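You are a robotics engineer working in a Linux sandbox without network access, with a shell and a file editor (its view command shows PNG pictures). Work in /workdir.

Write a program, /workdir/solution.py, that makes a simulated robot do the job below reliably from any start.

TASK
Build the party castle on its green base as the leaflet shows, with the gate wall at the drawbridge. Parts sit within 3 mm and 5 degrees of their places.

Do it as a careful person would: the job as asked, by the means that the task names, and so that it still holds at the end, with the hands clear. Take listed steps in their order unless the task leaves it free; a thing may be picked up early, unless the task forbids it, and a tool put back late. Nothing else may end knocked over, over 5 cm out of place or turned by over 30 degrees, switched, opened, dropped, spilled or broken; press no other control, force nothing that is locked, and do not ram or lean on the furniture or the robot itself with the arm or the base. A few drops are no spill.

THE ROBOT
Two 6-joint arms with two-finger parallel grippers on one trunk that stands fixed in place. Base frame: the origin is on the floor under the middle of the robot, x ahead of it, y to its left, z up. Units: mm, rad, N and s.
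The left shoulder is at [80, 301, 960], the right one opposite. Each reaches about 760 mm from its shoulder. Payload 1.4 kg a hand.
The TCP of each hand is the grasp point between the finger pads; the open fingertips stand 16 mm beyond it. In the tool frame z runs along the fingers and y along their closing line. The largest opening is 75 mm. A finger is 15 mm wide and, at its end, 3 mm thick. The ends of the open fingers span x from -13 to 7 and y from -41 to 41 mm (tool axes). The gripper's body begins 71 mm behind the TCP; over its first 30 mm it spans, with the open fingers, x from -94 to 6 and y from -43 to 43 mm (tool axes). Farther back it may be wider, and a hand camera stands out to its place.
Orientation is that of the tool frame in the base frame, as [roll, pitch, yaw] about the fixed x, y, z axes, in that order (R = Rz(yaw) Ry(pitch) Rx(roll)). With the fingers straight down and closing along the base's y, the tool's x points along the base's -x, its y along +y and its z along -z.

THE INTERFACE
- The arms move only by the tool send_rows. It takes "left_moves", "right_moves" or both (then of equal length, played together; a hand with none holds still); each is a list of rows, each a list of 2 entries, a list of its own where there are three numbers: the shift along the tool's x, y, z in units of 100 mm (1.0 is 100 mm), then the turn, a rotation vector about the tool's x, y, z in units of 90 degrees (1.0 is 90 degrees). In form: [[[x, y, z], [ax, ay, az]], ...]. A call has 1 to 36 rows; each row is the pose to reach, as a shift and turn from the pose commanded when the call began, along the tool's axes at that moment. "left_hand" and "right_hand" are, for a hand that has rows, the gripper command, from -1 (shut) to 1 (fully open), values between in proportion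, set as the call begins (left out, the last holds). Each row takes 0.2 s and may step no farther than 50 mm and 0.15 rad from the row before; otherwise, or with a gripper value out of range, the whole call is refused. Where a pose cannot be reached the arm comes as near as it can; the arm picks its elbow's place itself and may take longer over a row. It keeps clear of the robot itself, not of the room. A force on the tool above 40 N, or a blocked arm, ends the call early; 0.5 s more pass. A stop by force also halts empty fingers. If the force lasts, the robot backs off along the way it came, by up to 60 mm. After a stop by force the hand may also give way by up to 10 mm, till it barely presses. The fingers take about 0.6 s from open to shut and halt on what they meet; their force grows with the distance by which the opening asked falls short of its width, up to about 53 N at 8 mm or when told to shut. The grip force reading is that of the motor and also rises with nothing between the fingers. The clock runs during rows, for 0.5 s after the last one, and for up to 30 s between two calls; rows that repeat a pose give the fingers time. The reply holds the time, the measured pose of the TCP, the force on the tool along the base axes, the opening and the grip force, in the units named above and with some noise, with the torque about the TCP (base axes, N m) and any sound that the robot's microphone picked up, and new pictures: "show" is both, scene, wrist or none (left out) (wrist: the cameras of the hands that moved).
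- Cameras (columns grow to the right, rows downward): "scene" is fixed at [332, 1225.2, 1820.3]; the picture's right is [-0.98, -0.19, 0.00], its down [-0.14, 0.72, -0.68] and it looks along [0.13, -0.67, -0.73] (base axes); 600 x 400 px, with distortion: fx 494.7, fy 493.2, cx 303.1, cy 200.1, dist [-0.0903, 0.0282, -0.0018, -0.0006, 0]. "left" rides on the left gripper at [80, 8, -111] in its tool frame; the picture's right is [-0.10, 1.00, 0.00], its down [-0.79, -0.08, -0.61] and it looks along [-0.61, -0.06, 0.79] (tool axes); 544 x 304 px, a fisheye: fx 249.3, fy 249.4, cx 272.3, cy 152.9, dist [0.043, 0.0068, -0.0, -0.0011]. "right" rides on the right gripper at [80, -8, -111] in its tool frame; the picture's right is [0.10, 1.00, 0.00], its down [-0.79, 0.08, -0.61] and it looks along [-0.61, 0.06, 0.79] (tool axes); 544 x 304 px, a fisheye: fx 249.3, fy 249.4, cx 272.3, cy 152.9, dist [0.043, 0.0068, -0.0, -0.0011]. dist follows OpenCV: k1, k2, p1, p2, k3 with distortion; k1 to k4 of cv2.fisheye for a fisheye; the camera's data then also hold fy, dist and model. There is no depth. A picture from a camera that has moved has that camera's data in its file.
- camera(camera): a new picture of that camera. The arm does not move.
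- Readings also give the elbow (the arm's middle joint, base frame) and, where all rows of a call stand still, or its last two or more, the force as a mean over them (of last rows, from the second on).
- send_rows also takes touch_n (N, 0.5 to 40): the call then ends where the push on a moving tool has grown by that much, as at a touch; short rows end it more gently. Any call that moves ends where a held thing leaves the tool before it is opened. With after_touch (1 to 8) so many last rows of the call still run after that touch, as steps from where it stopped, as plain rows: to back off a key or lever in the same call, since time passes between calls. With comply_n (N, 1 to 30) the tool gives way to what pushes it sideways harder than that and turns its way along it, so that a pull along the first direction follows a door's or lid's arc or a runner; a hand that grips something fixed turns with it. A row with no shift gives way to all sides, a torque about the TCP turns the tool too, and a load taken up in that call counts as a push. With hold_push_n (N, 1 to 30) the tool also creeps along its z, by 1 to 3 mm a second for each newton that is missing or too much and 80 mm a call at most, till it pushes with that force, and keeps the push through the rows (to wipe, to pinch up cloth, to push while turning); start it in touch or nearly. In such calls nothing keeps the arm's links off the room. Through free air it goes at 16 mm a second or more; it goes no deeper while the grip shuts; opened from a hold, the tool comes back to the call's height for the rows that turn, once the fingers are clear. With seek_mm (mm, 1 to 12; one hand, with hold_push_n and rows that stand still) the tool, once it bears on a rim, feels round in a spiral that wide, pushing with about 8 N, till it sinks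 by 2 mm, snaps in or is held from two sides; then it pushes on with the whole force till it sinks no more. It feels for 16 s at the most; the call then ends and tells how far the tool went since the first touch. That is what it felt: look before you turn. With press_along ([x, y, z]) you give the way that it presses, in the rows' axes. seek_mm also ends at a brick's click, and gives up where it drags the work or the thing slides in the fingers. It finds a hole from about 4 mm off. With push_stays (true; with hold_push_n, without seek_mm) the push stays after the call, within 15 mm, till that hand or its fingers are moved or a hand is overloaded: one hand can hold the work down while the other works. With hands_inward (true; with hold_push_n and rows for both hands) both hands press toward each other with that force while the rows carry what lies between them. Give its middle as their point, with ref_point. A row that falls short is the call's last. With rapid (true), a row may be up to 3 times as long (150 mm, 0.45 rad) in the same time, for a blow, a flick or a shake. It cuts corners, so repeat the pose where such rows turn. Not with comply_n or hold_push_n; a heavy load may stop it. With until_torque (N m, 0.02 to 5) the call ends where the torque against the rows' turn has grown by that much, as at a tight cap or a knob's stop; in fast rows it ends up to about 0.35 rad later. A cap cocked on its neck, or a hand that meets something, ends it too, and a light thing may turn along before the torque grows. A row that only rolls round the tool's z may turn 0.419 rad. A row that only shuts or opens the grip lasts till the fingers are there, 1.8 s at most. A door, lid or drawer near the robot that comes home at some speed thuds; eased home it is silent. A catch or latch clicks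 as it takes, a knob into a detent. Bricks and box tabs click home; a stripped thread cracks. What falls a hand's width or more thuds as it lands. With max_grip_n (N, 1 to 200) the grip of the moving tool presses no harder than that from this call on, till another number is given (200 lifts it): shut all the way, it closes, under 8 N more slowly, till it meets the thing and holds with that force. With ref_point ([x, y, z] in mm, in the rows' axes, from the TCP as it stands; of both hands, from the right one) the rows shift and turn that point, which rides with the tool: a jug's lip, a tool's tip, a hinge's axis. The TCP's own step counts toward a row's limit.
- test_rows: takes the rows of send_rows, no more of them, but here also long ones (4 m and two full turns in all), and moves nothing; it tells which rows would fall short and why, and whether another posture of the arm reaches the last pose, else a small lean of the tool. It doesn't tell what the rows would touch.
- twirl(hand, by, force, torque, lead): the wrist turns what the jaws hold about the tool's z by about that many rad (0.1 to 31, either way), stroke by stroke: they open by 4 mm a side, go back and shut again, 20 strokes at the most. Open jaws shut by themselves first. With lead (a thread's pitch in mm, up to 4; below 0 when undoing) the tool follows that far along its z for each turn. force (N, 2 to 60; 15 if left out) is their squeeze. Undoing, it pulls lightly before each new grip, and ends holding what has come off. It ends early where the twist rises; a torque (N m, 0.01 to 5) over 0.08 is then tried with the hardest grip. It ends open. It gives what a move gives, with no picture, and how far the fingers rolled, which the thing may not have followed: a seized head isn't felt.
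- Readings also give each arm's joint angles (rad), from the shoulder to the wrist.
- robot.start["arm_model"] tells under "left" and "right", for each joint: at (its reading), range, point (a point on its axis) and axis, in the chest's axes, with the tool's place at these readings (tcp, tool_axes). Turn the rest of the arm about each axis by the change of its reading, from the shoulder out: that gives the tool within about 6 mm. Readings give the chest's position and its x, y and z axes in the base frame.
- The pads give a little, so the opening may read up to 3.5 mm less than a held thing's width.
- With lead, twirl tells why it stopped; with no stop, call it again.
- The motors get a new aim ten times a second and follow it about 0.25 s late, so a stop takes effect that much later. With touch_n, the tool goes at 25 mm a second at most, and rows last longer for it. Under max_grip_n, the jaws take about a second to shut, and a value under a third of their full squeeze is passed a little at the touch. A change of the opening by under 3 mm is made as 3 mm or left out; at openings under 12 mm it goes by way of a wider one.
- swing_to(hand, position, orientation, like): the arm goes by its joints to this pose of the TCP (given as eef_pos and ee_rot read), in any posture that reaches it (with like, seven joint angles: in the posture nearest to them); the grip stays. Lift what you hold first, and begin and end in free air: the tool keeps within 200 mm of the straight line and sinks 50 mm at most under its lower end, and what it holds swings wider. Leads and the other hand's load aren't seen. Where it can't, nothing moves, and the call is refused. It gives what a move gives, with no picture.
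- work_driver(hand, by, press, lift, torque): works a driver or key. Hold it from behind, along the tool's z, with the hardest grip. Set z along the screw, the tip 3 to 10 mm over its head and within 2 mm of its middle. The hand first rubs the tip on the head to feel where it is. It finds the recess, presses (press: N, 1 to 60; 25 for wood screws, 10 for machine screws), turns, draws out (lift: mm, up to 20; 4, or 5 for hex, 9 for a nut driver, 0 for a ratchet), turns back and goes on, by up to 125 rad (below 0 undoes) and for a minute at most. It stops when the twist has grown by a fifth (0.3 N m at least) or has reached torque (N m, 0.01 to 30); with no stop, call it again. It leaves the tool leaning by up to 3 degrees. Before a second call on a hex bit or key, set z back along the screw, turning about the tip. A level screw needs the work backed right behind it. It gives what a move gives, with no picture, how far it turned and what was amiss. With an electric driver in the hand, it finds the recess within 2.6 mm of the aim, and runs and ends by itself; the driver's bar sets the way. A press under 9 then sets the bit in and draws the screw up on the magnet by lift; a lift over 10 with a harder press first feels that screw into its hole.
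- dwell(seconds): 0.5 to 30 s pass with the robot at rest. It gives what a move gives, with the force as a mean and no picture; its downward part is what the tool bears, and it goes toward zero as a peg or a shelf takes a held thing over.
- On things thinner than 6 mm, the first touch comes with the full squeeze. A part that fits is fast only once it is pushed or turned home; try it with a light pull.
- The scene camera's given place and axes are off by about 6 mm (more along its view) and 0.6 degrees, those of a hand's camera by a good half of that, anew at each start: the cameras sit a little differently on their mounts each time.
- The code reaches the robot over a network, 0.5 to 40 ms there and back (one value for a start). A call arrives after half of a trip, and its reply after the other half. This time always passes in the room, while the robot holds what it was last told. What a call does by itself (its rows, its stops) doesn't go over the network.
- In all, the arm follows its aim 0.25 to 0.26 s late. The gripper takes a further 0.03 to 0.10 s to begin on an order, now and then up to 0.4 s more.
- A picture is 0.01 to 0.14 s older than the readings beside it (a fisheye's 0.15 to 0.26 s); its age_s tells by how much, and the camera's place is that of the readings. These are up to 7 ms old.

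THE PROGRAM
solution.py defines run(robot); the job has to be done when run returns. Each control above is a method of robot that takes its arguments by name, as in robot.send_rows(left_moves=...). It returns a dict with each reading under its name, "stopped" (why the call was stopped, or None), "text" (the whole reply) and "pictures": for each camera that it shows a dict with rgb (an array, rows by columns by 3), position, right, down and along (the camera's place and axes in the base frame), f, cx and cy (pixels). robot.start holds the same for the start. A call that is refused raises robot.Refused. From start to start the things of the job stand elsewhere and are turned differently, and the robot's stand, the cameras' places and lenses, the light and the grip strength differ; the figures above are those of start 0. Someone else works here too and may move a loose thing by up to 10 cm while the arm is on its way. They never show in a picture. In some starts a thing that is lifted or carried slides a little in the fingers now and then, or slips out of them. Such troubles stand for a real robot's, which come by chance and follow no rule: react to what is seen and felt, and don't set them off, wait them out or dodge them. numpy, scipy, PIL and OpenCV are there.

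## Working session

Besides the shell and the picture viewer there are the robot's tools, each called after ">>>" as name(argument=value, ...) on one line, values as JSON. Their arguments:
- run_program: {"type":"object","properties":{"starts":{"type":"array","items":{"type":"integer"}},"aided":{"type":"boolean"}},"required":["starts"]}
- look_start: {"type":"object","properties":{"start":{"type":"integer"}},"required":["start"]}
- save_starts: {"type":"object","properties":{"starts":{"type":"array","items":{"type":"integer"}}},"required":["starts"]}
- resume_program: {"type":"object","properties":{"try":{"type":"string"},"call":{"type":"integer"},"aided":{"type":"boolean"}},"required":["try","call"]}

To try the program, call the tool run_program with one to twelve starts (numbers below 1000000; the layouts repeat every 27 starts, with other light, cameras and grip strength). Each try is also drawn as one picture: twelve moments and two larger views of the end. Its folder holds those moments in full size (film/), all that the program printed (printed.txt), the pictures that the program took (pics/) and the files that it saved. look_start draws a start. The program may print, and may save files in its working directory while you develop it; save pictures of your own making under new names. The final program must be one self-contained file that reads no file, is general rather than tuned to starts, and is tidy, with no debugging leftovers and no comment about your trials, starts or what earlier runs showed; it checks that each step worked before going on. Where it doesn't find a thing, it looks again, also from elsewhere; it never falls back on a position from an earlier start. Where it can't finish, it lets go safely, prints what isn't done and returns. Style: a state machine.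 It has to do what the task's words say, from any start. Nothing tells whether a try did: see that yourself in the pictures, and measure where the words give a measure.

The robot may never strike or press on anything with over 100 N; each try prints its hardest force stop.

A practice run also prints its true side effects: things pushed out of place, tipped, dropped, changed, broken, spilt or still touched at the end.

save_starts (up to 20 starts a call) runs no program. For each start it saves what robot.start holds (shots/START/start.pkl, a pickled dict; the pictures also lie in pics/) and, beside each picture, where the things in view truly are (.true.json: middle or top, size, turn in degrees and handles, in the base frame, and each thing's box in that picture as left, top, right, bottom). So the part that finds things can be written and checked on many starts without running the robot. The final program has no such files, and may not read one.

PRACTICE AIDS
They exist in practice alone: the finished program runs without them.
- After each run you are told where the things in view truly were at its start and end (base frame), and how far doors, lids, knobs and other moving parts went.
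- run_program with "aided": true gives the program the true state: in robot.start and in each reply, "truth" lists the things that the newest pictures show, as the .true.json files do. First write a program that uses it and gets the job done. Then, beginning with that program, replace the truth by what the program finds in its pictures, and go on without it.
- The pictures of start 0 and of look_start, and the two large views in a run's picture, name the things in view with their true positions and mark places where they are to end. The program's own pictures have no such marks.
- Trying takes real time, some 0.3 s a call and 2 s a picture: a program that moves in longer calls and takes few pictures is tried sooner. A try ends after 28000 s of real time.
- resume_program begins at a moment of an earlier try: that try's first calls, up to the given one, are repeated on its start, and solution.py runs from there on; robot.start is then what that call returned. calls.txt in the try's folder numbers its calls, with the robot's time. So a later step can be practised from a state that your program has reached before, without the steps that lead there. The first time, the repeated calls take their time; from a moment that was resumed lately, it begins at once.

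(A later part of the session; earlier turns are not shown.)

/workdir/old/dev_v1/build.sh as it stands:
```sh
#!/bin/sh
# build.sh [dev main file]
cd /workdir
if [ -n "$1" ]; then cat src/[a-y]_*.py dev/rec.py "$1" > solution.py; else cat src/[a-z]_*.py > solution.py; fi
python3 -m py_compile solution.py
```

```bash
cd /workdir && ls && wc -l src/* && cat dev/options.txt && cat dev/build.sh && cat dev/sm.sh dev/lg.sh && ls runs | tail -12
```

```text
__pycache__
dev
mont.py
old
pics
runs
shots
solution.py
src
start0
tr.py
viz
   102 src/a_geometry.py
   237 src/b_shapes.py
   240 src/c_vision.py
   128 src/d_arm.py
    81 src/e_calibration.py
   161 src/f_space.py
   189 src/g_driver.py
   219 src/i_finding.py
   240 src/j_planning.py
   277 src/y_workshop.py
   354 src/z_builder.py
  2228 total
parts=99 troubles=5 views=1 resume=/workdir/runs/023_start23/ck_528.pkl
#!/bin/sh
# build.sh [dev main file]
cd /workdir
if [ -n "$1" ]; then cat src/[a-z]_*.py dev/keep.py "$@" > solution.py; else cat src/[a-z]_*.py > solution.py; fi
python3 -m py_compile solution.py
#!/bin/sh
# sm.sh RUN : summary of the logs
for d in /workdir/runs/$1*; do echo "$(basename $d) $(tail -1 $d/log.txt) shakes $(grep -c ' shake' $d/log.txt) dips $(grep -c ' dip ' $d/log.txt)"; grep -E "TROUBLE|SLID|GONE|Error|PRINT [NT][oh]" $d/log.txt | grep -v "castle is built" | sed 's/  */ /g' | cut -c1-${2:-150} | head -${3:-8}; done
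#!/bin/sh
# lg.sh RUN from to
awk -v a=$2 -v b=$3 '$1>=a && $1<=b' /workdir/runs/$1*/log.txt | sed -e "s/('tool-miss', array(/T/; s/('off', array(/off/; s/))//; s/,//g; s/  */ /g; s/\[ /[/g; s/ \]/]/g; s/^ //" | cut -d' ' -f1,3- | grep -v PRINT | cut -c1-${4:-170}
022_start80
023_start13
023_start16
023_start23
024_start23
025_start23
026_start13
026_start16
026_start2
026_start23
026_start24
026_start3
```

```bash
cd /workdir && cat src/z_builder.py
```

```text
# ---------------------------------------------------------------- the job, state by state

MOST_TROUBLES = 40


class Builder(Workshop):
    """The state machine: each state does one step, checks it, and returns the next state."""

    def __init__(self, robot):
        super().__init__(robot)
        self.refused = robot.Refused
        self.troubles = 0
        self.failures = collections.Counter()  # how often each way of taking a part has gone wrong
        self.clues = []  # where parts were last seen that are no longer there
        self.views = []
        self.slot = self.part = self.take = self.rest = self.change = None

    @property
    def arm(self):
        return self.take.arm

    def run(self, state):
        while state:
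            try:
                state = state()
            except (Trouble, self.refused) as trouble:
                print(f"{state.__name__}: {trouble}")
                self.troubles += 1
                state = self.recover if self.troubles < MOST_TROUBLES else self.finish

    # ---- getting to know the table

    def prepare(self):
        for arm in self.arms:
            arm.synchronise()
            arm.grip(FULL_OPENING, 1)
        for arm in self.arms:
            self.park(arm)
        pose = self.find_base()
        if pose is None:
            raise Trouble("the base is not to be seen")
        self.base = Thing("base", pose)
        self.views = self.calibrate()
        if not self.views:
            raise Trouble("the pictures of the base don't agree")
        return self.take_stock

    def take_stock(self):
        """Looks for the parts that are missing: near where they were last seen, then all over the table."""
        self.fences = [LOW, FAR] if not self.fixtures else self.fences + [LOW]
        rounds = [[spot + offset[:2] for spot in self.clues for offset in ring]
                  for ring in ([(0, 0), (40, 40)], circle(110, 0, 5))] * bool(self.clues)
        for spots in rounds + [SURVEY, np.add(SURVEY, (45, -50))]:
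            self.views += self.survey(spots)
            self.recognise(self.views)
            if not self.missing():
                break
        edge = min(body.corners[:, 1].min() for body in self.things() + self.fixtures) - 25
        self.fences = [Body(np.eye(4), Shape([box((560, 1500), (-1500, edge), (600, 1500))]))]
        if not any(fixture.kind == "leaflet" for fixture in self.fixtures):
            self.fences.append(Body(frame(X * 120), FAR.shape))
        self.views, self.clues = [], []
        return self.choose

    # ---- planning

    def choose(self):
        """Picks the next slot, the part for it and the way to take that."""
        slots = next(filter(None, ([slot for slot in step if slot not in self.placed] for step in STEPS)), None)
        if slots is None:
            return self.finish
        picks = {part: self.ways_to_take(part) for part in self.loose() if any(slot.kind == part.kind for slot in slots)}
        now, later = {}, {}
        for slot in slots:
            others = [Thing(other.kind, self.base.pose @ other.pose) for other in slots if other is not slot]
            now[slot], later[slot] = (put_options(self.arms, self.obstacles() + more, slot.kind, slot_ways(self.base, slot))
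                                      for more in ([], others))
        costs = ({(slot, part): rough_cost(picks[part], puts[slot]) for slot in slots for part in picks if part.kind == slot.kind}
                 for puts in (now, later))
        for self.slot, self.part in ranked_jobs(*costs):
            cost, self.take = cheapest(picks[self.part], now[self.slot])
            self.rest = None
            if cost > REGRASP_COST + 4 and HANDLING[self.part.kind].rests:
                cost, self.take, self.rest = min((cost, self.take, None), self.staging(picks[self.part], now[self.slot]), key=lambda plan: plan[0])
            if np.isfinite(cost):
                return self.approach
        print("No way found to bring a part to: " + ", ".join(slot.name for slot in slots))
        return self.finish

    def ways_to_take(self, part):
        options = pick_options(self.arms, self.obstacles(part), part, self.lift_for(part))
        for key, take in options.details.items():
            options.costs[key] += 6 * self.failures[part, take.arm, id(take.grasp)]
        return options

    def lift_for(self, part):
        """How far a part has to rise to be free: more if it is stuck in the castle."""
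        inside = (abs(apply(inverse(self.base.pose), part.centre)[:2]) < 100).all()
        return max(LIFT, BASE_TOP + TOWER_TOP + HOVER - part.pose[2, 3]) if inside and part.kind in ("wall", "gate") else LIFT

    def staging(self, pick, put):
        """The best plan by way of one or two set-downs: its cost, the first take and the first pose to set the part down in."""
        best, stages = (np.inf, None, None), []
        if np.isfinite(pick.costs.min() + put.costs.min()):
            for poses in itertools.islice(self.free_rests(self.part), 9):
                stages += [(pose, put_options(self.arms, self.obstacles(self.part), self.part.kind, [Way(pose, [LIFT], 0.0)]))
                           for pose in poses]
                onward = [cheapest(options, put)[0] for _, options in stages]
                for (pose, options), direct in zip(stages, onward):
                    first, take = cheapest(pick, options)
                    if np.isfinite(first):
                        rest = min([direct] + [REGRASP_COST + cheapest(options, second)[0] + last
                                               for (_, second), last in zip(stages, onward) if np.isfinite(last)])
                        best = min(best, (first + REGRASP_COST + rest, take, pose), key=lambda plan: plan[0])
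                if best[0] < 2 * REGRASP_COST:
                    break
        return best

    # ---- taking a part

    def approach(self):
        """Looks at the part and its neighbours from above, before the hand goes down among them."""
        arm, part = self.arm, self.part
        part.pose = self.take.pose
        self.park(arm.other)
        near = arm.calibration.backward(backed_off(part.pose @ self.take.tool, BACK_OFF))
        views = self.look_from(arm, self.vantages(arm, np.add(circle(65, 0, 8), part.centre), (210, 330),
                                                  lambda postures, eyes: stride(postures, near) - eyes[:, 2], [LOW]))
        absent = self.gone(views[0]) if views else []
        if absent:
            return self.forget(absent)
        self.views = views
        arm.grip(self.take.opening, 3)
        return self.grasp

    def forget(self, parts):
        self.parts = [part for part in self.parts if part not in parts]
        self.views, self.clues = [], [part.centre[:2] for part in parts]
        return self.take_stock

    def grasp(self):
        """Brings the fingers round the part, looking on the way, and shuts them."""
        arm, part, take = self.arm, self.part, self.take
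        self.failures[part, arm, id(take.grasp)] += 1
        level = abs(part.pose[2, :3]).max() > 0.9999 and part.kind != "flag"
        belief = Belief(part, spread(5, [0.7, 0.7, 4] if level else 4))
        if self.views:
            self.confirm(part, self.views, belief)
        self.move(arm, arm.calibration.backward(backed_off(part.pose @ take.tool, BACK_OFF)))
        for distance, pace in ((20, 16), (0, 9)):
            self.views.append(arm.look())
            if self.confirm(part, self.views, belief, (10, 5, 2.5, 1.5)) is False:
                return self.forget([part])
            arm.line(backed_off(part.pose @ take.tool, distance), pace)
        self.confirm(part, self.views + [arm.look()], belief, (6, 3, 1.5))
        if norm(difference(arm.tool, part.pose @ take.tool)[:3]) > 2.0:
            arm.trim(part.pose @ take.tool)
        self.views = []
        hold = squared(inverse(arm.tool) @ part.pose, take.grasp)
        force = HANDLING[part.kind].force
        gently = take.skew > 0 and part.kind in ("wall", "gate")
        arm.grip(0, 7, max_grip_n=3 if gently else force)
        if not gently and not -3.6 < arm.opening - take.grasp.width < 2.5:
            arm.grip(0, 5)
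            if not -3.6 < arm.opening - take.grasp.width < 2.5:
                raise Trouble(f"the fingers stop at {arm.opening:.1f} mm on the {part.kind}")
        arm.load, arm.hold, arm.release = part, hold, min(take.opening, take.grasp.width + 18)
        arm.line(shifted(arm.tool, Z * take.lift), 12)
        arm.grip(0, 3, max_grip_n=force)
        self.check_hold()
        self.failures[part, arm, id(take.grasp)] -= 1
        return self.carry if self.rest is None else self.set_down

    def check_hold(self):
        """Makes sure that the part is in the fingers, and finds how it sits there."""
        arm, part = self.arm, self.part
        if not -3.6 < arm.opening - self.take.grasp.width < 2.5:
            raise Trouble(f"the {part.kind} is not held as it should be")
        part.pose = arm.tool @ arm.hold
        self.find_slide(arm, [arm.look()])
        arm.hold = inverse(arm.tool) @ part.pose

    # ---- putting it down to take it anew

    def set_down(self):
        arm, part = self.arm, self.part
        way = best_way(arm, self.obstacles(), [Way(self.rest, [LIFT], 0.0)])
        if way is None:
            raise Trouble(f"the {part.kind} can't be set down as it is held")
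        self.move(arm, arm.calibration.backward(shifted(way.pose, Z * LIFT) @ inverse(arm.hold)))
        self.check_hold()
        arm.line(shifted(way.pose, -Z * 5) @ inverse(arm.hold), 9)
        self.let_go()
        part.pose = way.pose
        self.confirm(part, [arm.look()], Belief(part, spread(4, 3)))
        self.straighten(part)
        return self.choose

    def let_go(self):
        arm = self.arm
        arm.load = None
        arm.grip(arm.release, 4)
        arm.line(backed_off(arm.tool, BACK_OFF), 14)

    # ---- putting it in its place

    def carry(self):
        """Brings the part over its slot, with a look at how it is held before the last of the way."""
        arm, slot = self.arm, self.slot
        self.park(arm.other)
        for short in (70, 0):
            way = best_way(arm, self.obstacles(), slot_ways(self.base, slot))
            if way is None:
                raise Trouble(f"the {slot.name} can't be put in as it is held")
            self.change = inverse(self.base.pose @ slot.pose) @ way.pose
            self.move(arm, arm.calibration.backward(shifted(self.entry(), Z * HOVER) @ inverse(arm.hold)), short)
            if short:
                self.check_hold()
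        return self.post_observer

    def post_observer(self):
        """Brings the other arm's camera to where it sees the part and its slot from the side."""
        arm, part, slot = self.arm, self.part, self.slot
        goal = self.seat(slot) @ self.change
        tools = np.array([shifted(goal, Z * rise) for rise in (0, slot.depth / 2, slot.depth + 2 * HOVER)]) @ inverse(arm.hold)
        postures = arm.calibration.backward(np.array([*tools, backed_off(tools[0], BACK_OFF)]))
        swept = [body for posture in postures[~np.isnan(postures).any(1)] for body in arm.bodies(posture, arm.release)]
        mouth, hand = self.entry()[:3, 3], arm.bodies()
        facing = unit((arm.camera(arm.joints).pose[:3, 3] - mouth) * [1, 1, 0])
        marks = [self.placed[support] for support in slot.supports] or [self.base]

        def awkwardness(_, eyes):
            ways = unit(eyes - mouth)
            return norm(eyes - mouth) + 200 * abs(ways @ facing) + 300 * abs(ways[..., 2] - 0.55)

        def clarity(posture):
            camera = arm.other.camera(posture)
            counts = [(norm(apply(body.pose, Sighting(camera, body, self.things() + hand + [part]).points) - mouth) < 95).sum()
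                      for body in [part, *marks]]
            return 1 / np.mean(1 / (np.array(counts) + 1.0)) / (100 + awkwardness(posture, camera.pose[:3, 3])) ** 2

        arm.other.grip(0, 1, max_grip_n=10)
        found = self.vantages(arm.other, np.add(circle(50, 0, 8), mouth), (170, 400), awkwardness, swept + [Body(goal, part.shape)])
        self.look_from(arm.other, sorted(itertools.islice(found, 40), key=clarity, reverse=True))
        return self.line_up

    def entry(self):
        """The held part's pose as it is about to enter its slot."""
        goal = self.seat(self.slot) @ self.change
        return goal @ frame(Z * (self.slot.depth - self.change[2, 3]) / self.change[2, 2])

    def measure(self):
        """Finds how the held part stands to the castle, with both cameras."""
        arm, part, mount = self.arm, self.part, self.arm.calibration.mount
        if arm.opening < self.take.grasp.width - 3.6:
            raise Trouble(f"the {part.kind} has slipped out")
        views = [arm.look(), arm.other.look()]
        part.pose = arm.tool @ arm.hold
        if shown(self.fit_castle(views, part), [self.base, *self.placed.values()]) is False:
            raise Trouble("the castle is not where it was")
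        part.pose = views[0].pose @ inverse(mount) @ arm.hold
        self.find_slide(arm, views)
        belief = Belief(part, turned_weight(HOLD_DOUBT, arm.tool), inverse(views[0].pose) @ part.pose, views[0])
        if shown(self.fit_castle(views, part, belief), [part]):
            arm.hold = mount @ inverse(views[0].pose) @ part.pose
        else:
            part.pose = views[0].pose @ inverse(mount) @ arm.hold

    def line_up(self):
        """Corrects the hand till a dip of the shoulder would take the part into its slot, and makes that dip."""
        arm, part, handling = self.arm, self.part, HANDLING[self.part.kind]
        error, chosen, strains = np.zeros(6), None, []
        for attempt in range(22):
            if chosen is None:
                joints = arm.calibration.backward(nudge(self.entry(), error) @ inverse(arm.hold))
                arm.shake_to(joints + SHOULDER * HOVER / arm.slopes()[2, 1])
                strains.append(arm.aim - arm.read)
            self.measure()
            entry, error = self.entry(), difference(arm.tool @ arm.hold, part.pose)
            angle, pose = arm.dipped(entry[2, 3])
            miss = handling.weights * difference(pose, entry)
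            if max(abs(miss[:3] @ entry[:3, :2]).max() + abs(miss[5]), *abs(miss[3:5])) < handling.play * (1 + attempt / 30):
                arm.dip(angle - 4 / arm.slopes()[2, 1])
                self.measure()
                if part.pose[2, 3] < self.entry()[2, 3] - 1.8:
                    return self.push_home
                chosen = None
                continue
            chosen, step = finest_step(handling.weights[:, None] * arm.slopes(), miss, handling.play)
            if chosen is not None:
                arm.shake(arm.read + step + np.nansum(strains, 0) / (0.5 + np.isfinite(strains).sum(0)), chosen)
                strains.append(np.where(chosen, arm.aim - arm.read, np.nan))
        raise Trouble(f"the {self.slot.name} doesn't go in")

    def push_home(self):
        arm, part, slot = self.arm, self.part, self.slot
        for beyond, near in ((3, 1.5), (3, 2.5), (6, 3.5)):
            goal = self.seat(slot) @ self.change @ frame(-Z * beyond)
            arm.line(nudge(arm.tool, difference(goal @ inverse(arm.hold), part.pose @ inverse(arm.hold))), 10)
            self.measure()
            if part.pose[2, 3] < (self.seat(slot) @ self.change)[2, 3] + near:
                self.let_go()
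                return self.check_place
        raise Trouble(f"the {slot.name} sticks")

    def check_place(self):
        """Looks at the part with the hand drawn back; it counts as placed only if it is seen to be home."""
        arm, part, slot = self.arm, self.part, self.slot
        views = [arm.look(), arm.other.look()]
        seat = self.seat(slot)
        part.pose = nearest_like(seat @ standing(0, 0, 0, yaw_of(self.change)), part.kind, seat)
        self.fit_castle(views, part)
        if shown(self.fit_castle(views, part, Belief(part, spread(2, 3))), [part]) is False:
            return self.forget([part])
        if norm(difference(part.pose, self.base.pose @ slot.pose)[:3]) < 2.5 and lean_of(part.pose) < 4.5 * DEG:
            self.placed[slot] = part
            return self.choose
        raise Trouble(f"the {slot.name} is not home")

    # ---- when things go wrong, and the end

    def recover(self):
        """Gets the hands clear, and goes on from what they hold."""
        if self.take is None:
            return self.take_stock if self.views else self.prepare
        arm, part = self.arm, self.part
        if arm.load and arm.opening < self.take.grasp.width - 3.6:
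            arm.load = None
            return self.forget([part])
        if arm.load:
            arm.line(shifted(arm.tool, Z * self.lift_for(part)), 12)
            self.check_hold()
            return self.carry if self.rest is None else self.set_down
        if part.distance(arm.tool[None, :3, 3])[0] < 25:
            arm.release = self.take.opening
            self.let_go()
        return self.choose

    def finish(self):
        self.troubles = -np.inf
        undone = [slot.name for step in STEPS for slot in step if slot not in self.placed]
        print("Not done: " + ", ".join(undone) if undone else "The castle is built.")
        try:
            for arm in self.arms:
                self.park(arm)
        except Trouble as trouble:
            print(trouble)


def run(robot):
    builder = Builder(robot)
    builder.run(builder.prepare)
```

```bash
cd /workdir && cat src/a_geometry.py src/b_shapes.py
```

```text
"""Builds the party castle with two arms and their hand cameras.

Poses are 4 x 4 matrices in the base frame (mm, rad).
"""
import collections
import copy
import functools
import itertools
import math

import cv2
import numpy as np
from scipy.spatial import ConvexHull
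from scipy.spatial.transform import Rotation

# ---------------------------------------------------------------- geometry

DEG = math.pi / 180
X, Y, Z = np.eye(3)


def rotation(vector):
    return cv2.Rodrigues(np.asarray(vector, float))[0]


def rotvec(matrix):
    sine = 0.5 * np.array([matrix[2, 1] - matrix[1, 2], matrix[0, 2] - matrix[2, 0], matrix[1, 0] - matrix[0, 1]])
    size, cosine = math.sqrt(sine @ sine), 0.5 * (matrix[0, 0] + matrix[1, 1] + matrix[2, 2] - 1)
    if size < 1e-4:
        return sine if cosine > 0 else Rotation.from_matrix(matrix).as_rotvec()
    return sine * math.atan2(size, cosine) / size


def frame(position=(0, 0, 0), axes=None):
    pose = np.eye(4)
    pose[:3, 3] = position
    if axes is not None:
        pose[:3, :3] = axes
    return pose


def turn(axis, angle):
    return frame(axes=rotation(axis * angle))


def standing(x, y, z, yaw=0.0):
    return frame((x, y, z), rotation(Z * yaw))


def inverse(pose):
    return frame(-pose[:3, 3] @ pose[:3, :3], pose[:3, :3].T)


def apply(pose, points):
    return np.asarray(points, float) @ pose[:3, :3].T + pose[:3, 3]


def nudge(pose, step):
    """Shifts a pose and turns it about its own origin, both along the outer axes."""
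    return frame(pose[:3, 3] + step[:3], rotation(step[3:]) @ pose[:3, :3])


def difference(pose, other):
    """The step that nudges `other` into `pose`."""
    return np.concatenate([pose[:3, 3] - other[:3, 3], rotvec(pose[:3, :3] @ other[:3, :3].T)])


def shifted(pose, shift):
    return frame(shift) @ pose


def norm(vectors):
    return np.sqrt((np.asarray(vectors) ** 2).sum(-1))


def unit(vectors):
    return vectors / (norm(vectors)[..., None] + 1e-12)


def cross(a, b):
    return a[..., [1, 2, 0]] * b[..., [2, 0, 1]] - a[..., [2, 0, 1]] * b[..., [1, 2, 0]]


def wrap(angle, period=2 * math.pi):
    return (angle + period / 2) % period - period / 2


def yaw_of(pose):
    return math.atan2(pose[1, 0], pose[0, 0])


def lean_of(pose):
    return math.acos(min(1.0, max(-1.0, pose[2, 2])))


def along(start, end, spacing, trim=0.0):
    """Evenly spaced points on a segment."""
    length = norm(end - start)
    trim = min(trim, length / 2)
    count = max(1, round((length - 2 * trim) / spacing))
    shares = (trim + (np.arange(count) + 0.5) * (length - 2 * trim) / count) / length
    return start + shares[:, None] * (end - start)


# ---------------------------------------------------------------- shapes

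# Colours as log(red / green) and log(blue / green), how far they may be washed out or deepened
# (as shares of that), how far they may stray sideways, and the range of their brightness.
PAINTS = {
    "green": (-0.66, -0.74, 0.45, 2.5, 0.30, 10, 300),
    "brown": (0.52, -0.42, 0.65, 2.0, 0.20, 10, 300),
    "purple": (0.42, 0.76, 0.45, 2.0, 0.22, 10, 300),
    "blue": (-0.60, 0.52, 0.50, 2.5, 0.25, 10, 300),
    "pink": (0.55, 0.28, 0.50, 2.0, 0.17, 30, 300),
    "yellow": (0.15, -1.05, 0.62, 2.0, 0.20, 45, 300),
    "wood": (0.17, -0.40, 0.62, 1.6, 0.11, 45, 300),
    "cream": (0.05, -0.15, 0.15, 1.75, 0.10, 55, 300),
    "grey": (-0.03, 0.07, -0.4, 3.5, 0.10, 48, 300),
    "black": (0.01, -0.01, -12.0, 12.0, 0.15, -10, 95),
    "board": (0.19, -0.07, 0.3, 2.0, 0.10, 15, 130),
}
PAINT_NAMES = list(PAINTS)
PAINT_TABLE = np.array(list(PAINTS.values()), np.float32)
OUTLINE, DARKER = -1, -2  # what lies beyond an edge, where that is not a paint


class Solid:
    """A convex piece of a thing."""

    def __init__(self, corners, paint=None, bevel=0.0):
        self.corners = np.asarray(corners, float)
        self.paint, self.bevel = paint, bevel
        self.hull = ConvexHull(self.corners)
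        self.planes = np.unique(self.hull.equations.round(5), axis=0)

    def edges(self):
        """Yields the ends of each edge and the normals of its two faces."""
        hull = self.hull
        for i, neighbours in enumerate(hull.neighbors):
            for k, j in enumerate(neighbours):
                first, second = hull.equations[i, :3], hull.equations[j, :3]
                if j > i and first @ second < 0.9999:
                    yield *self.corners[np.delete(hull.simplices[i], k)], first, second

    def skin(self, spacing):
        """Points all over the surface, with their normals."""
        points, normals = [], []
        for simplex, plane in zip(self.hull.simplices, self.hull.equations):
            a, b, c = self.corners[simplex]
            n = math.ceil(max(norm(a - b), norm(b - c), norm(c - a)) / spacing * 1.5)
            shares = np.array([(i, j, n - i - j) for i in range(n + 1) for j in range(n + 1 - i)]) / n
            points.append(shares @ [a, b, c])
            normals.append(np.tile(plane[:3], (len(shares), 1)))
        points, normals = np.vstack(points), np.vstack(normals)
        kept = np.unique(np.round(points / spacing), axis=0, return_index=True)[1]
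        return points[kept], normals[kept]


def box(xs, ys, zs, paint=None, bevel=0.0):
    return Solid(list(itertools.product(xs, ys, zs)), paint, bevel)


def circle(radius, z, count):
    return [(radius * math.cos(a), radius * math.sin(a), z) for a in np.arange(count) * 2 * math.pi / count]


def turned(profile, count, paint=None):
    return Solid([corner for radius, z in profile for corner in circle(radius, z, count)], paint)


class Mark:
    """Lines on a face, running anticlockwise round a patch of paint, or with that paint on their left."""

    def __init__(self, corners, normal, inside, beyond, closed=True):
        corners = np.asarray(corners, float)
        self.lines = list(zip(corners, np.roll(corners, -1, 0)))[:None if closed else -1]
        self.normal, self.inside, self.beyond = np.asarray(normal, float), inside, beyond


class Shape:
    """A rigid thing: solids that hide and obstruct, and the edges by which it is found in pictures."""

    def __init__(self, solids, marks=(), spacing=2.5, hull=None):
        """The outline is that of the painted solids, or that of `hull` if one is given."""
        self.solids = solids
        self.corners = np.vstack([solid.corners for solid in solids])
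        self.centre = (self.corners.min(0) + self.corners.max(0)) / 2
        self.radius = norm(self.corners - self.centre).max()
        self.planes = np.vstack([solid.planes for solid in solids]).astype(np.float32)
        self.starts = np.cumsum([0] + [len(solid.planes) for solid in solids[:-1]])
        rows = []
        for solid in [hull] if hull else solids:
            if solid.paint:
                rows += [self.edge_rows(a, b, first, second, solid.bevel, solid.paint, OUTLINE, spacing)
                         for a, b, first, second in solid.edges()]
        for mark in marks:
            rows += [self.edge_rows(a, b, mark.normal, mark.normal, 0, mark.inside, mark.beyond, spacing)
                     for a, b in mark.lines]
        self.edges = np.vstack(rows) if rows else np.zeros((0, 15))

    @staticmethod
    def edge_rows(start, end, first, second, bevel, inside, beyond, spacing):
        points = along(start, end, spacing, 1.0)
        paints = [PAINT_NAMES.index(paint) if paint in PAINTS else paint for paint in (inside, beyond)]
        common = np.concatenate([unit(end - start), first, second, [bevel], paints])
        return np.hstack([points, np.tile(common, (len(points), 1))])

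    def distance(self, points):
        """How far points lie outside (a little short near corners); negative inside."""
        heights = self.planes[:, :3] @ np.asarray(points, np.float32).T + self.planes[:, 3:]
        return np.maximum.reduceat(heights, self.starts).min(0)

    def hides(self, eye, points, grow=0.0):
        """Whether the shape, grown by so much, lies between the eye and each point."""
        rays = points - eye
        share = np.clip((rays @ (self.centre - eye)) / (rays * rays).sum(1), 0, 1)
        near = norm(eye + share[:, None] * rays - self.centre) < self.radius + 2 * abs(grow)
        hidden = np.zeros(len(points), bool)
        if near.any():
            height = (self.planes[:, :3] @ eye + self.planes[:, 3] - grow).astype(np.float32)[:, None]
            slope = self.planes[:, :3] @ rays[near].astype(np.float32).T
            crossing = -height / np.where(abs(slope) < 1e-6, 1e-6, slope)
            enter = np.maximum.reduceat(np.where(slope <= -1e-6, crossing, 0), self.starts)
            leave = np.minimum.reduceat(np.where(slope <= -1e-6, 1, crossing), self.starts)
            hidden[near] = (np.maximum(enter, 0) < np.minimum(leave, 1)).any(0)
        return hidden

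    def visible_edges(self, eye):
        """Edge points that the eye sees: places, directions, outward directions and the paints on both sides."""
        rays = unit(self.edges[:, :3] - eye)
        first, second = (self.edges[:, 6:9] * rays).sum(1), (self.edges[:, 9:12] * rays).sum(1)
        outline = self.edges[:, 14] == OUTLINE
        kept = np.where(outline, first * second < 0, first < -0.2) & (abs((self.edges[:, 3:6] * rays).sum(1)) < 0.96)
        rows, rays, outline = self.edges[kept], rays[kept], outline[kept]
        normals = rows[:, 6:9] + rows[:, 9:12]
        outward = unit(cross(rays, rows[:, 3:6]))
        outward[outline] *= np.sign((outward * normals).sum(1))[outline, None]
        points = rows[:, :3] + rows[:, 12:13] * (outward - normals)
        beside = rows[:, :3] + 1.0 * outward + 400 * rays
        kept = ~self.hides(eye, np.where(outline[:, None], beside, points - 1.5 * rays))
        return points[kept], rows[kept, 3:6], outward[kept], rows[kept, 13:15].astype(int)


def rectangle(xs, ys, z=0.0):
    return [(xs[0], ys[0], z), (xs[1], ys[0], z), (xs[1], ys[1], z), (xs[0], ys[1], z)]


# The castle as the leaflet shows it, in the frame of the base's top; the drawbridge points along -y.
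SOCKETS = [(-70, -65), (70, -65), (70, 75), (-70, 75)]
SOCKET_HALF, SOCKET_DEPTH, BASE_HEIGHT = 22.7, 8.0, 18.0
TOWER_HALF, TOWER_HEIGHT, PEG_HEIGHT = 22.0, 100.0, 10.0
GROOVE_HALF, GROOVE_DEPTH = 4.0, 6.0
WINDOW_MIDDLE, WINDOW_HALF, WINDOW_HEIGHTS = 13.0, 3.0, (66.0, 84.0)
WALL_HALF, WALL_THICK, WALL_HEIGHT, GATE_HEIGHT = 53.0, 6.0, 62.0, 78.0
MERLON, MERLON_HEIGHT = 106 / 7, 8.0
ROOF_RADIUS, ROOF_SKIRT, ROOF_HEIGHT, ROOF_TOP, ROOF_HOLE = 27.0, 13.0, 54.0, 6.75, 3.8
POLE_RADIUS, FLAG_HEIGHT, PENNANT_LENGTH, PENNANT_HEIGHT = 2.5, 62.0, 34.5, 22.0

# The boards that the walls and the flags come on, in frames on the table under their middles.
BOARD_HEIGHT, BOARD_ROW = 9.0, (-93, -31, 31, 93)
RACK_PLACES = [standing(x, 55, BOARD_HEIGHT, -math.pi / 2) for x in BOARD_ROW]
STAND_PLACES = [standing(x, -80, 7, -math.pi / 2) for x in BOARD_ROW]

# The leaflet leans back from its lower edge, which lies along y; it is known by two of its green pictures.
PAGE = turn(Y, 30 * DEG) @ turn(Z, -math.pi / 2) @ turn(X, math.pi / 2)
PAGE_PATCHES = [rectangle((106.5, 195), (15, 109)), [(-197, 188, 0), (-143, 162, 0), (-106, 193, 0), (-158, 213, 0)]]


def base_shape():
    marks = [Mark(rectangle((x - SOCKET_HALF, x + SOCKET_HALF), (y - SOCKET_HALF, y + SOCKET_HALF))[::-1],
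                  Z, "green", DARKER) for x, y in SOCKETS]
    marks.append(Mark(np.roll(rectangle((-18, 18), (-108.5, -69)), -1, 0), Z, "brown", "green", closed=False))
    xs, ys, heights = (-105, 105), (-110, 110), (-BASE_HEIGHT, 0)
    (left, front), (right, back) = SOCKETS[0], SOCKETS[2]

    def strips(low, first, second, high):
        return [(low, first - SOCKET_HALF), (first + SOCKET_HALF, second - SOCKET_HALF), (second + SOCKET_HALF, high)]

    solids = [box(xs, ys, (-BASE_HEIGHT, -SOCKET_DEPTH))]
    solids += [box(strip, ys, heights) for strip in strips(xs[0], left, right, xs[1])]
    solids += [box(xs, strip, heights) for strip in strips(ys[0], front, back, ys[1])]
    return Shape(solids, marks, spacing=3.5, hull=box(xs, ys, heights, "green", 0.5))


def tower_shape():
    core, heights = TOWER_HALF - GROOVE_DEPTH, (0, TOWER_HEIGHT)
    top = TOWER_HEIGHT + PEG_HEIGHT
    solids = [box((-core, core), (-core, core), heights),
              turned([(6, TOWER_HEIGHT), (6, top - 1.5), (4.5, top)], 16)]
    marks = []
    for x, y in itertools.product((-1, 1), repeat=2):
        solids.append(box((x * GROOVE_HALF, x * TOWER_HALF), (y * GROOVE_HALF, y * TOWER_HALF), heights, "cream", 0.5))
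    for quarter in range(4):
        face = turn(Z, quarter * math.pi / 2) @ frame((0, -TOWER_HALF, 0)) @ turn(X, math.pi / 2)
        for side in (-1, 1):
            window = rectangle((side * WINDOW_MIDDLE - WINDOW_HALF, side * WINDOW_MIDDLE + WINDOW_HALF), WINDOW_HEIGHTS)
            marks.append(Mark(apply(face, window), face[:3, 2], "purple", "cream"))
            rim = [(side * GROOVE_HALF, TOWER_HEIGHT - 2, 0), (side * GROOVE_HALF, 2, 0)][::side]
            marks.append(Mark(apply(face, rim), face[:3, 2], "cream", DARKER, closed=False))
    return Shape(solids, marks)


def wall_shape(height, paint):
    faces, top = (-WALL_THICK / 2, WALL_THICK / 2), height - MERLON_HEIGHT
    solids = [box((-WALL_HALF, WALL_HALF), faces, (0, top), paint, 0.4)]
    for left in np.linspace(-WALL_HALF, WALL_HALF - MERLON, 4):
        solids.append(box((left, left + MERLON), faces, (top - 2, height), paint, 0.4))
    return Shape(solids)


def roof_shape(paint):
    cone = turned([(ROOF_RADIUS, 0), (ROOF_RADIUS, ROOF_SKIRT), (ROOF_TOP, ROOF_HEIGHT)], 40, paint)
    return Shape([cone], [Mark(circle(ROOF_HOLE, ROOF_HEIGHT, 12)[::-1], Z, paint, DARKER)])


def flag_shape():
    outline = [(POLE_RADIUS, FLAG_HEIGHT - PENNANT_HEIGHT), (PENNANT_LENGTH, FLAG_HEIGHT - PENNANT_HEIGHT / 2),
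               (POLE_RADIUS, FLAG_HEIGHT)]
    pennant = Solid([(x, y, z) for x, z in outline for y in (-1.5, 1.5)], "yellow")
    return Shape([turned([(POLE_RADIUS, 0), (POLE_RADIUS, FLAG_HEIGHT)], 16, "wood"), pennant], spacing=1.5)


def board_shape(fittings):
    return Shape([box((-139, 139), (-134, 134), (0, BOARD_HEIGHT), "board"), *fittings], spacing=5.0)


def leaflet_shape():
    corners = apply(PAGE, rectangle((-210, 210), (0, 297)))
    return Shape([Solid(np.vstack([corners, corners * [1, 1, 0]]))],
                 [Mark(apply(PAGE, patch), PAGE[:3, 2], "green", "cream") for patch in PAGE_PATCHES], spacing=3.0)


SHAPES = {
    "rack": board_shape([box((x - 13, x + 13), (y - 8, y + 8), (0, 21)) for x in BOARD_ROW for y in (20, 90)]),
    "stand": board_shape([box((-115, 115), (-92, -68), (BOARD_HEIGHT, 27), "wood")]), "leaflet": leaflet_shape(),
    "base": base_shape(), "tower": tower_shape(), "flag": flag_shape(),
    "wall": wall_shape(WALL_HEIGHT, "grey"), "gate": wall_shape(GATE_HEIGHT, "pink"),
    "blue roof": roof_shape("blue"), "purple roof": roof_shape("purple"),
}
```

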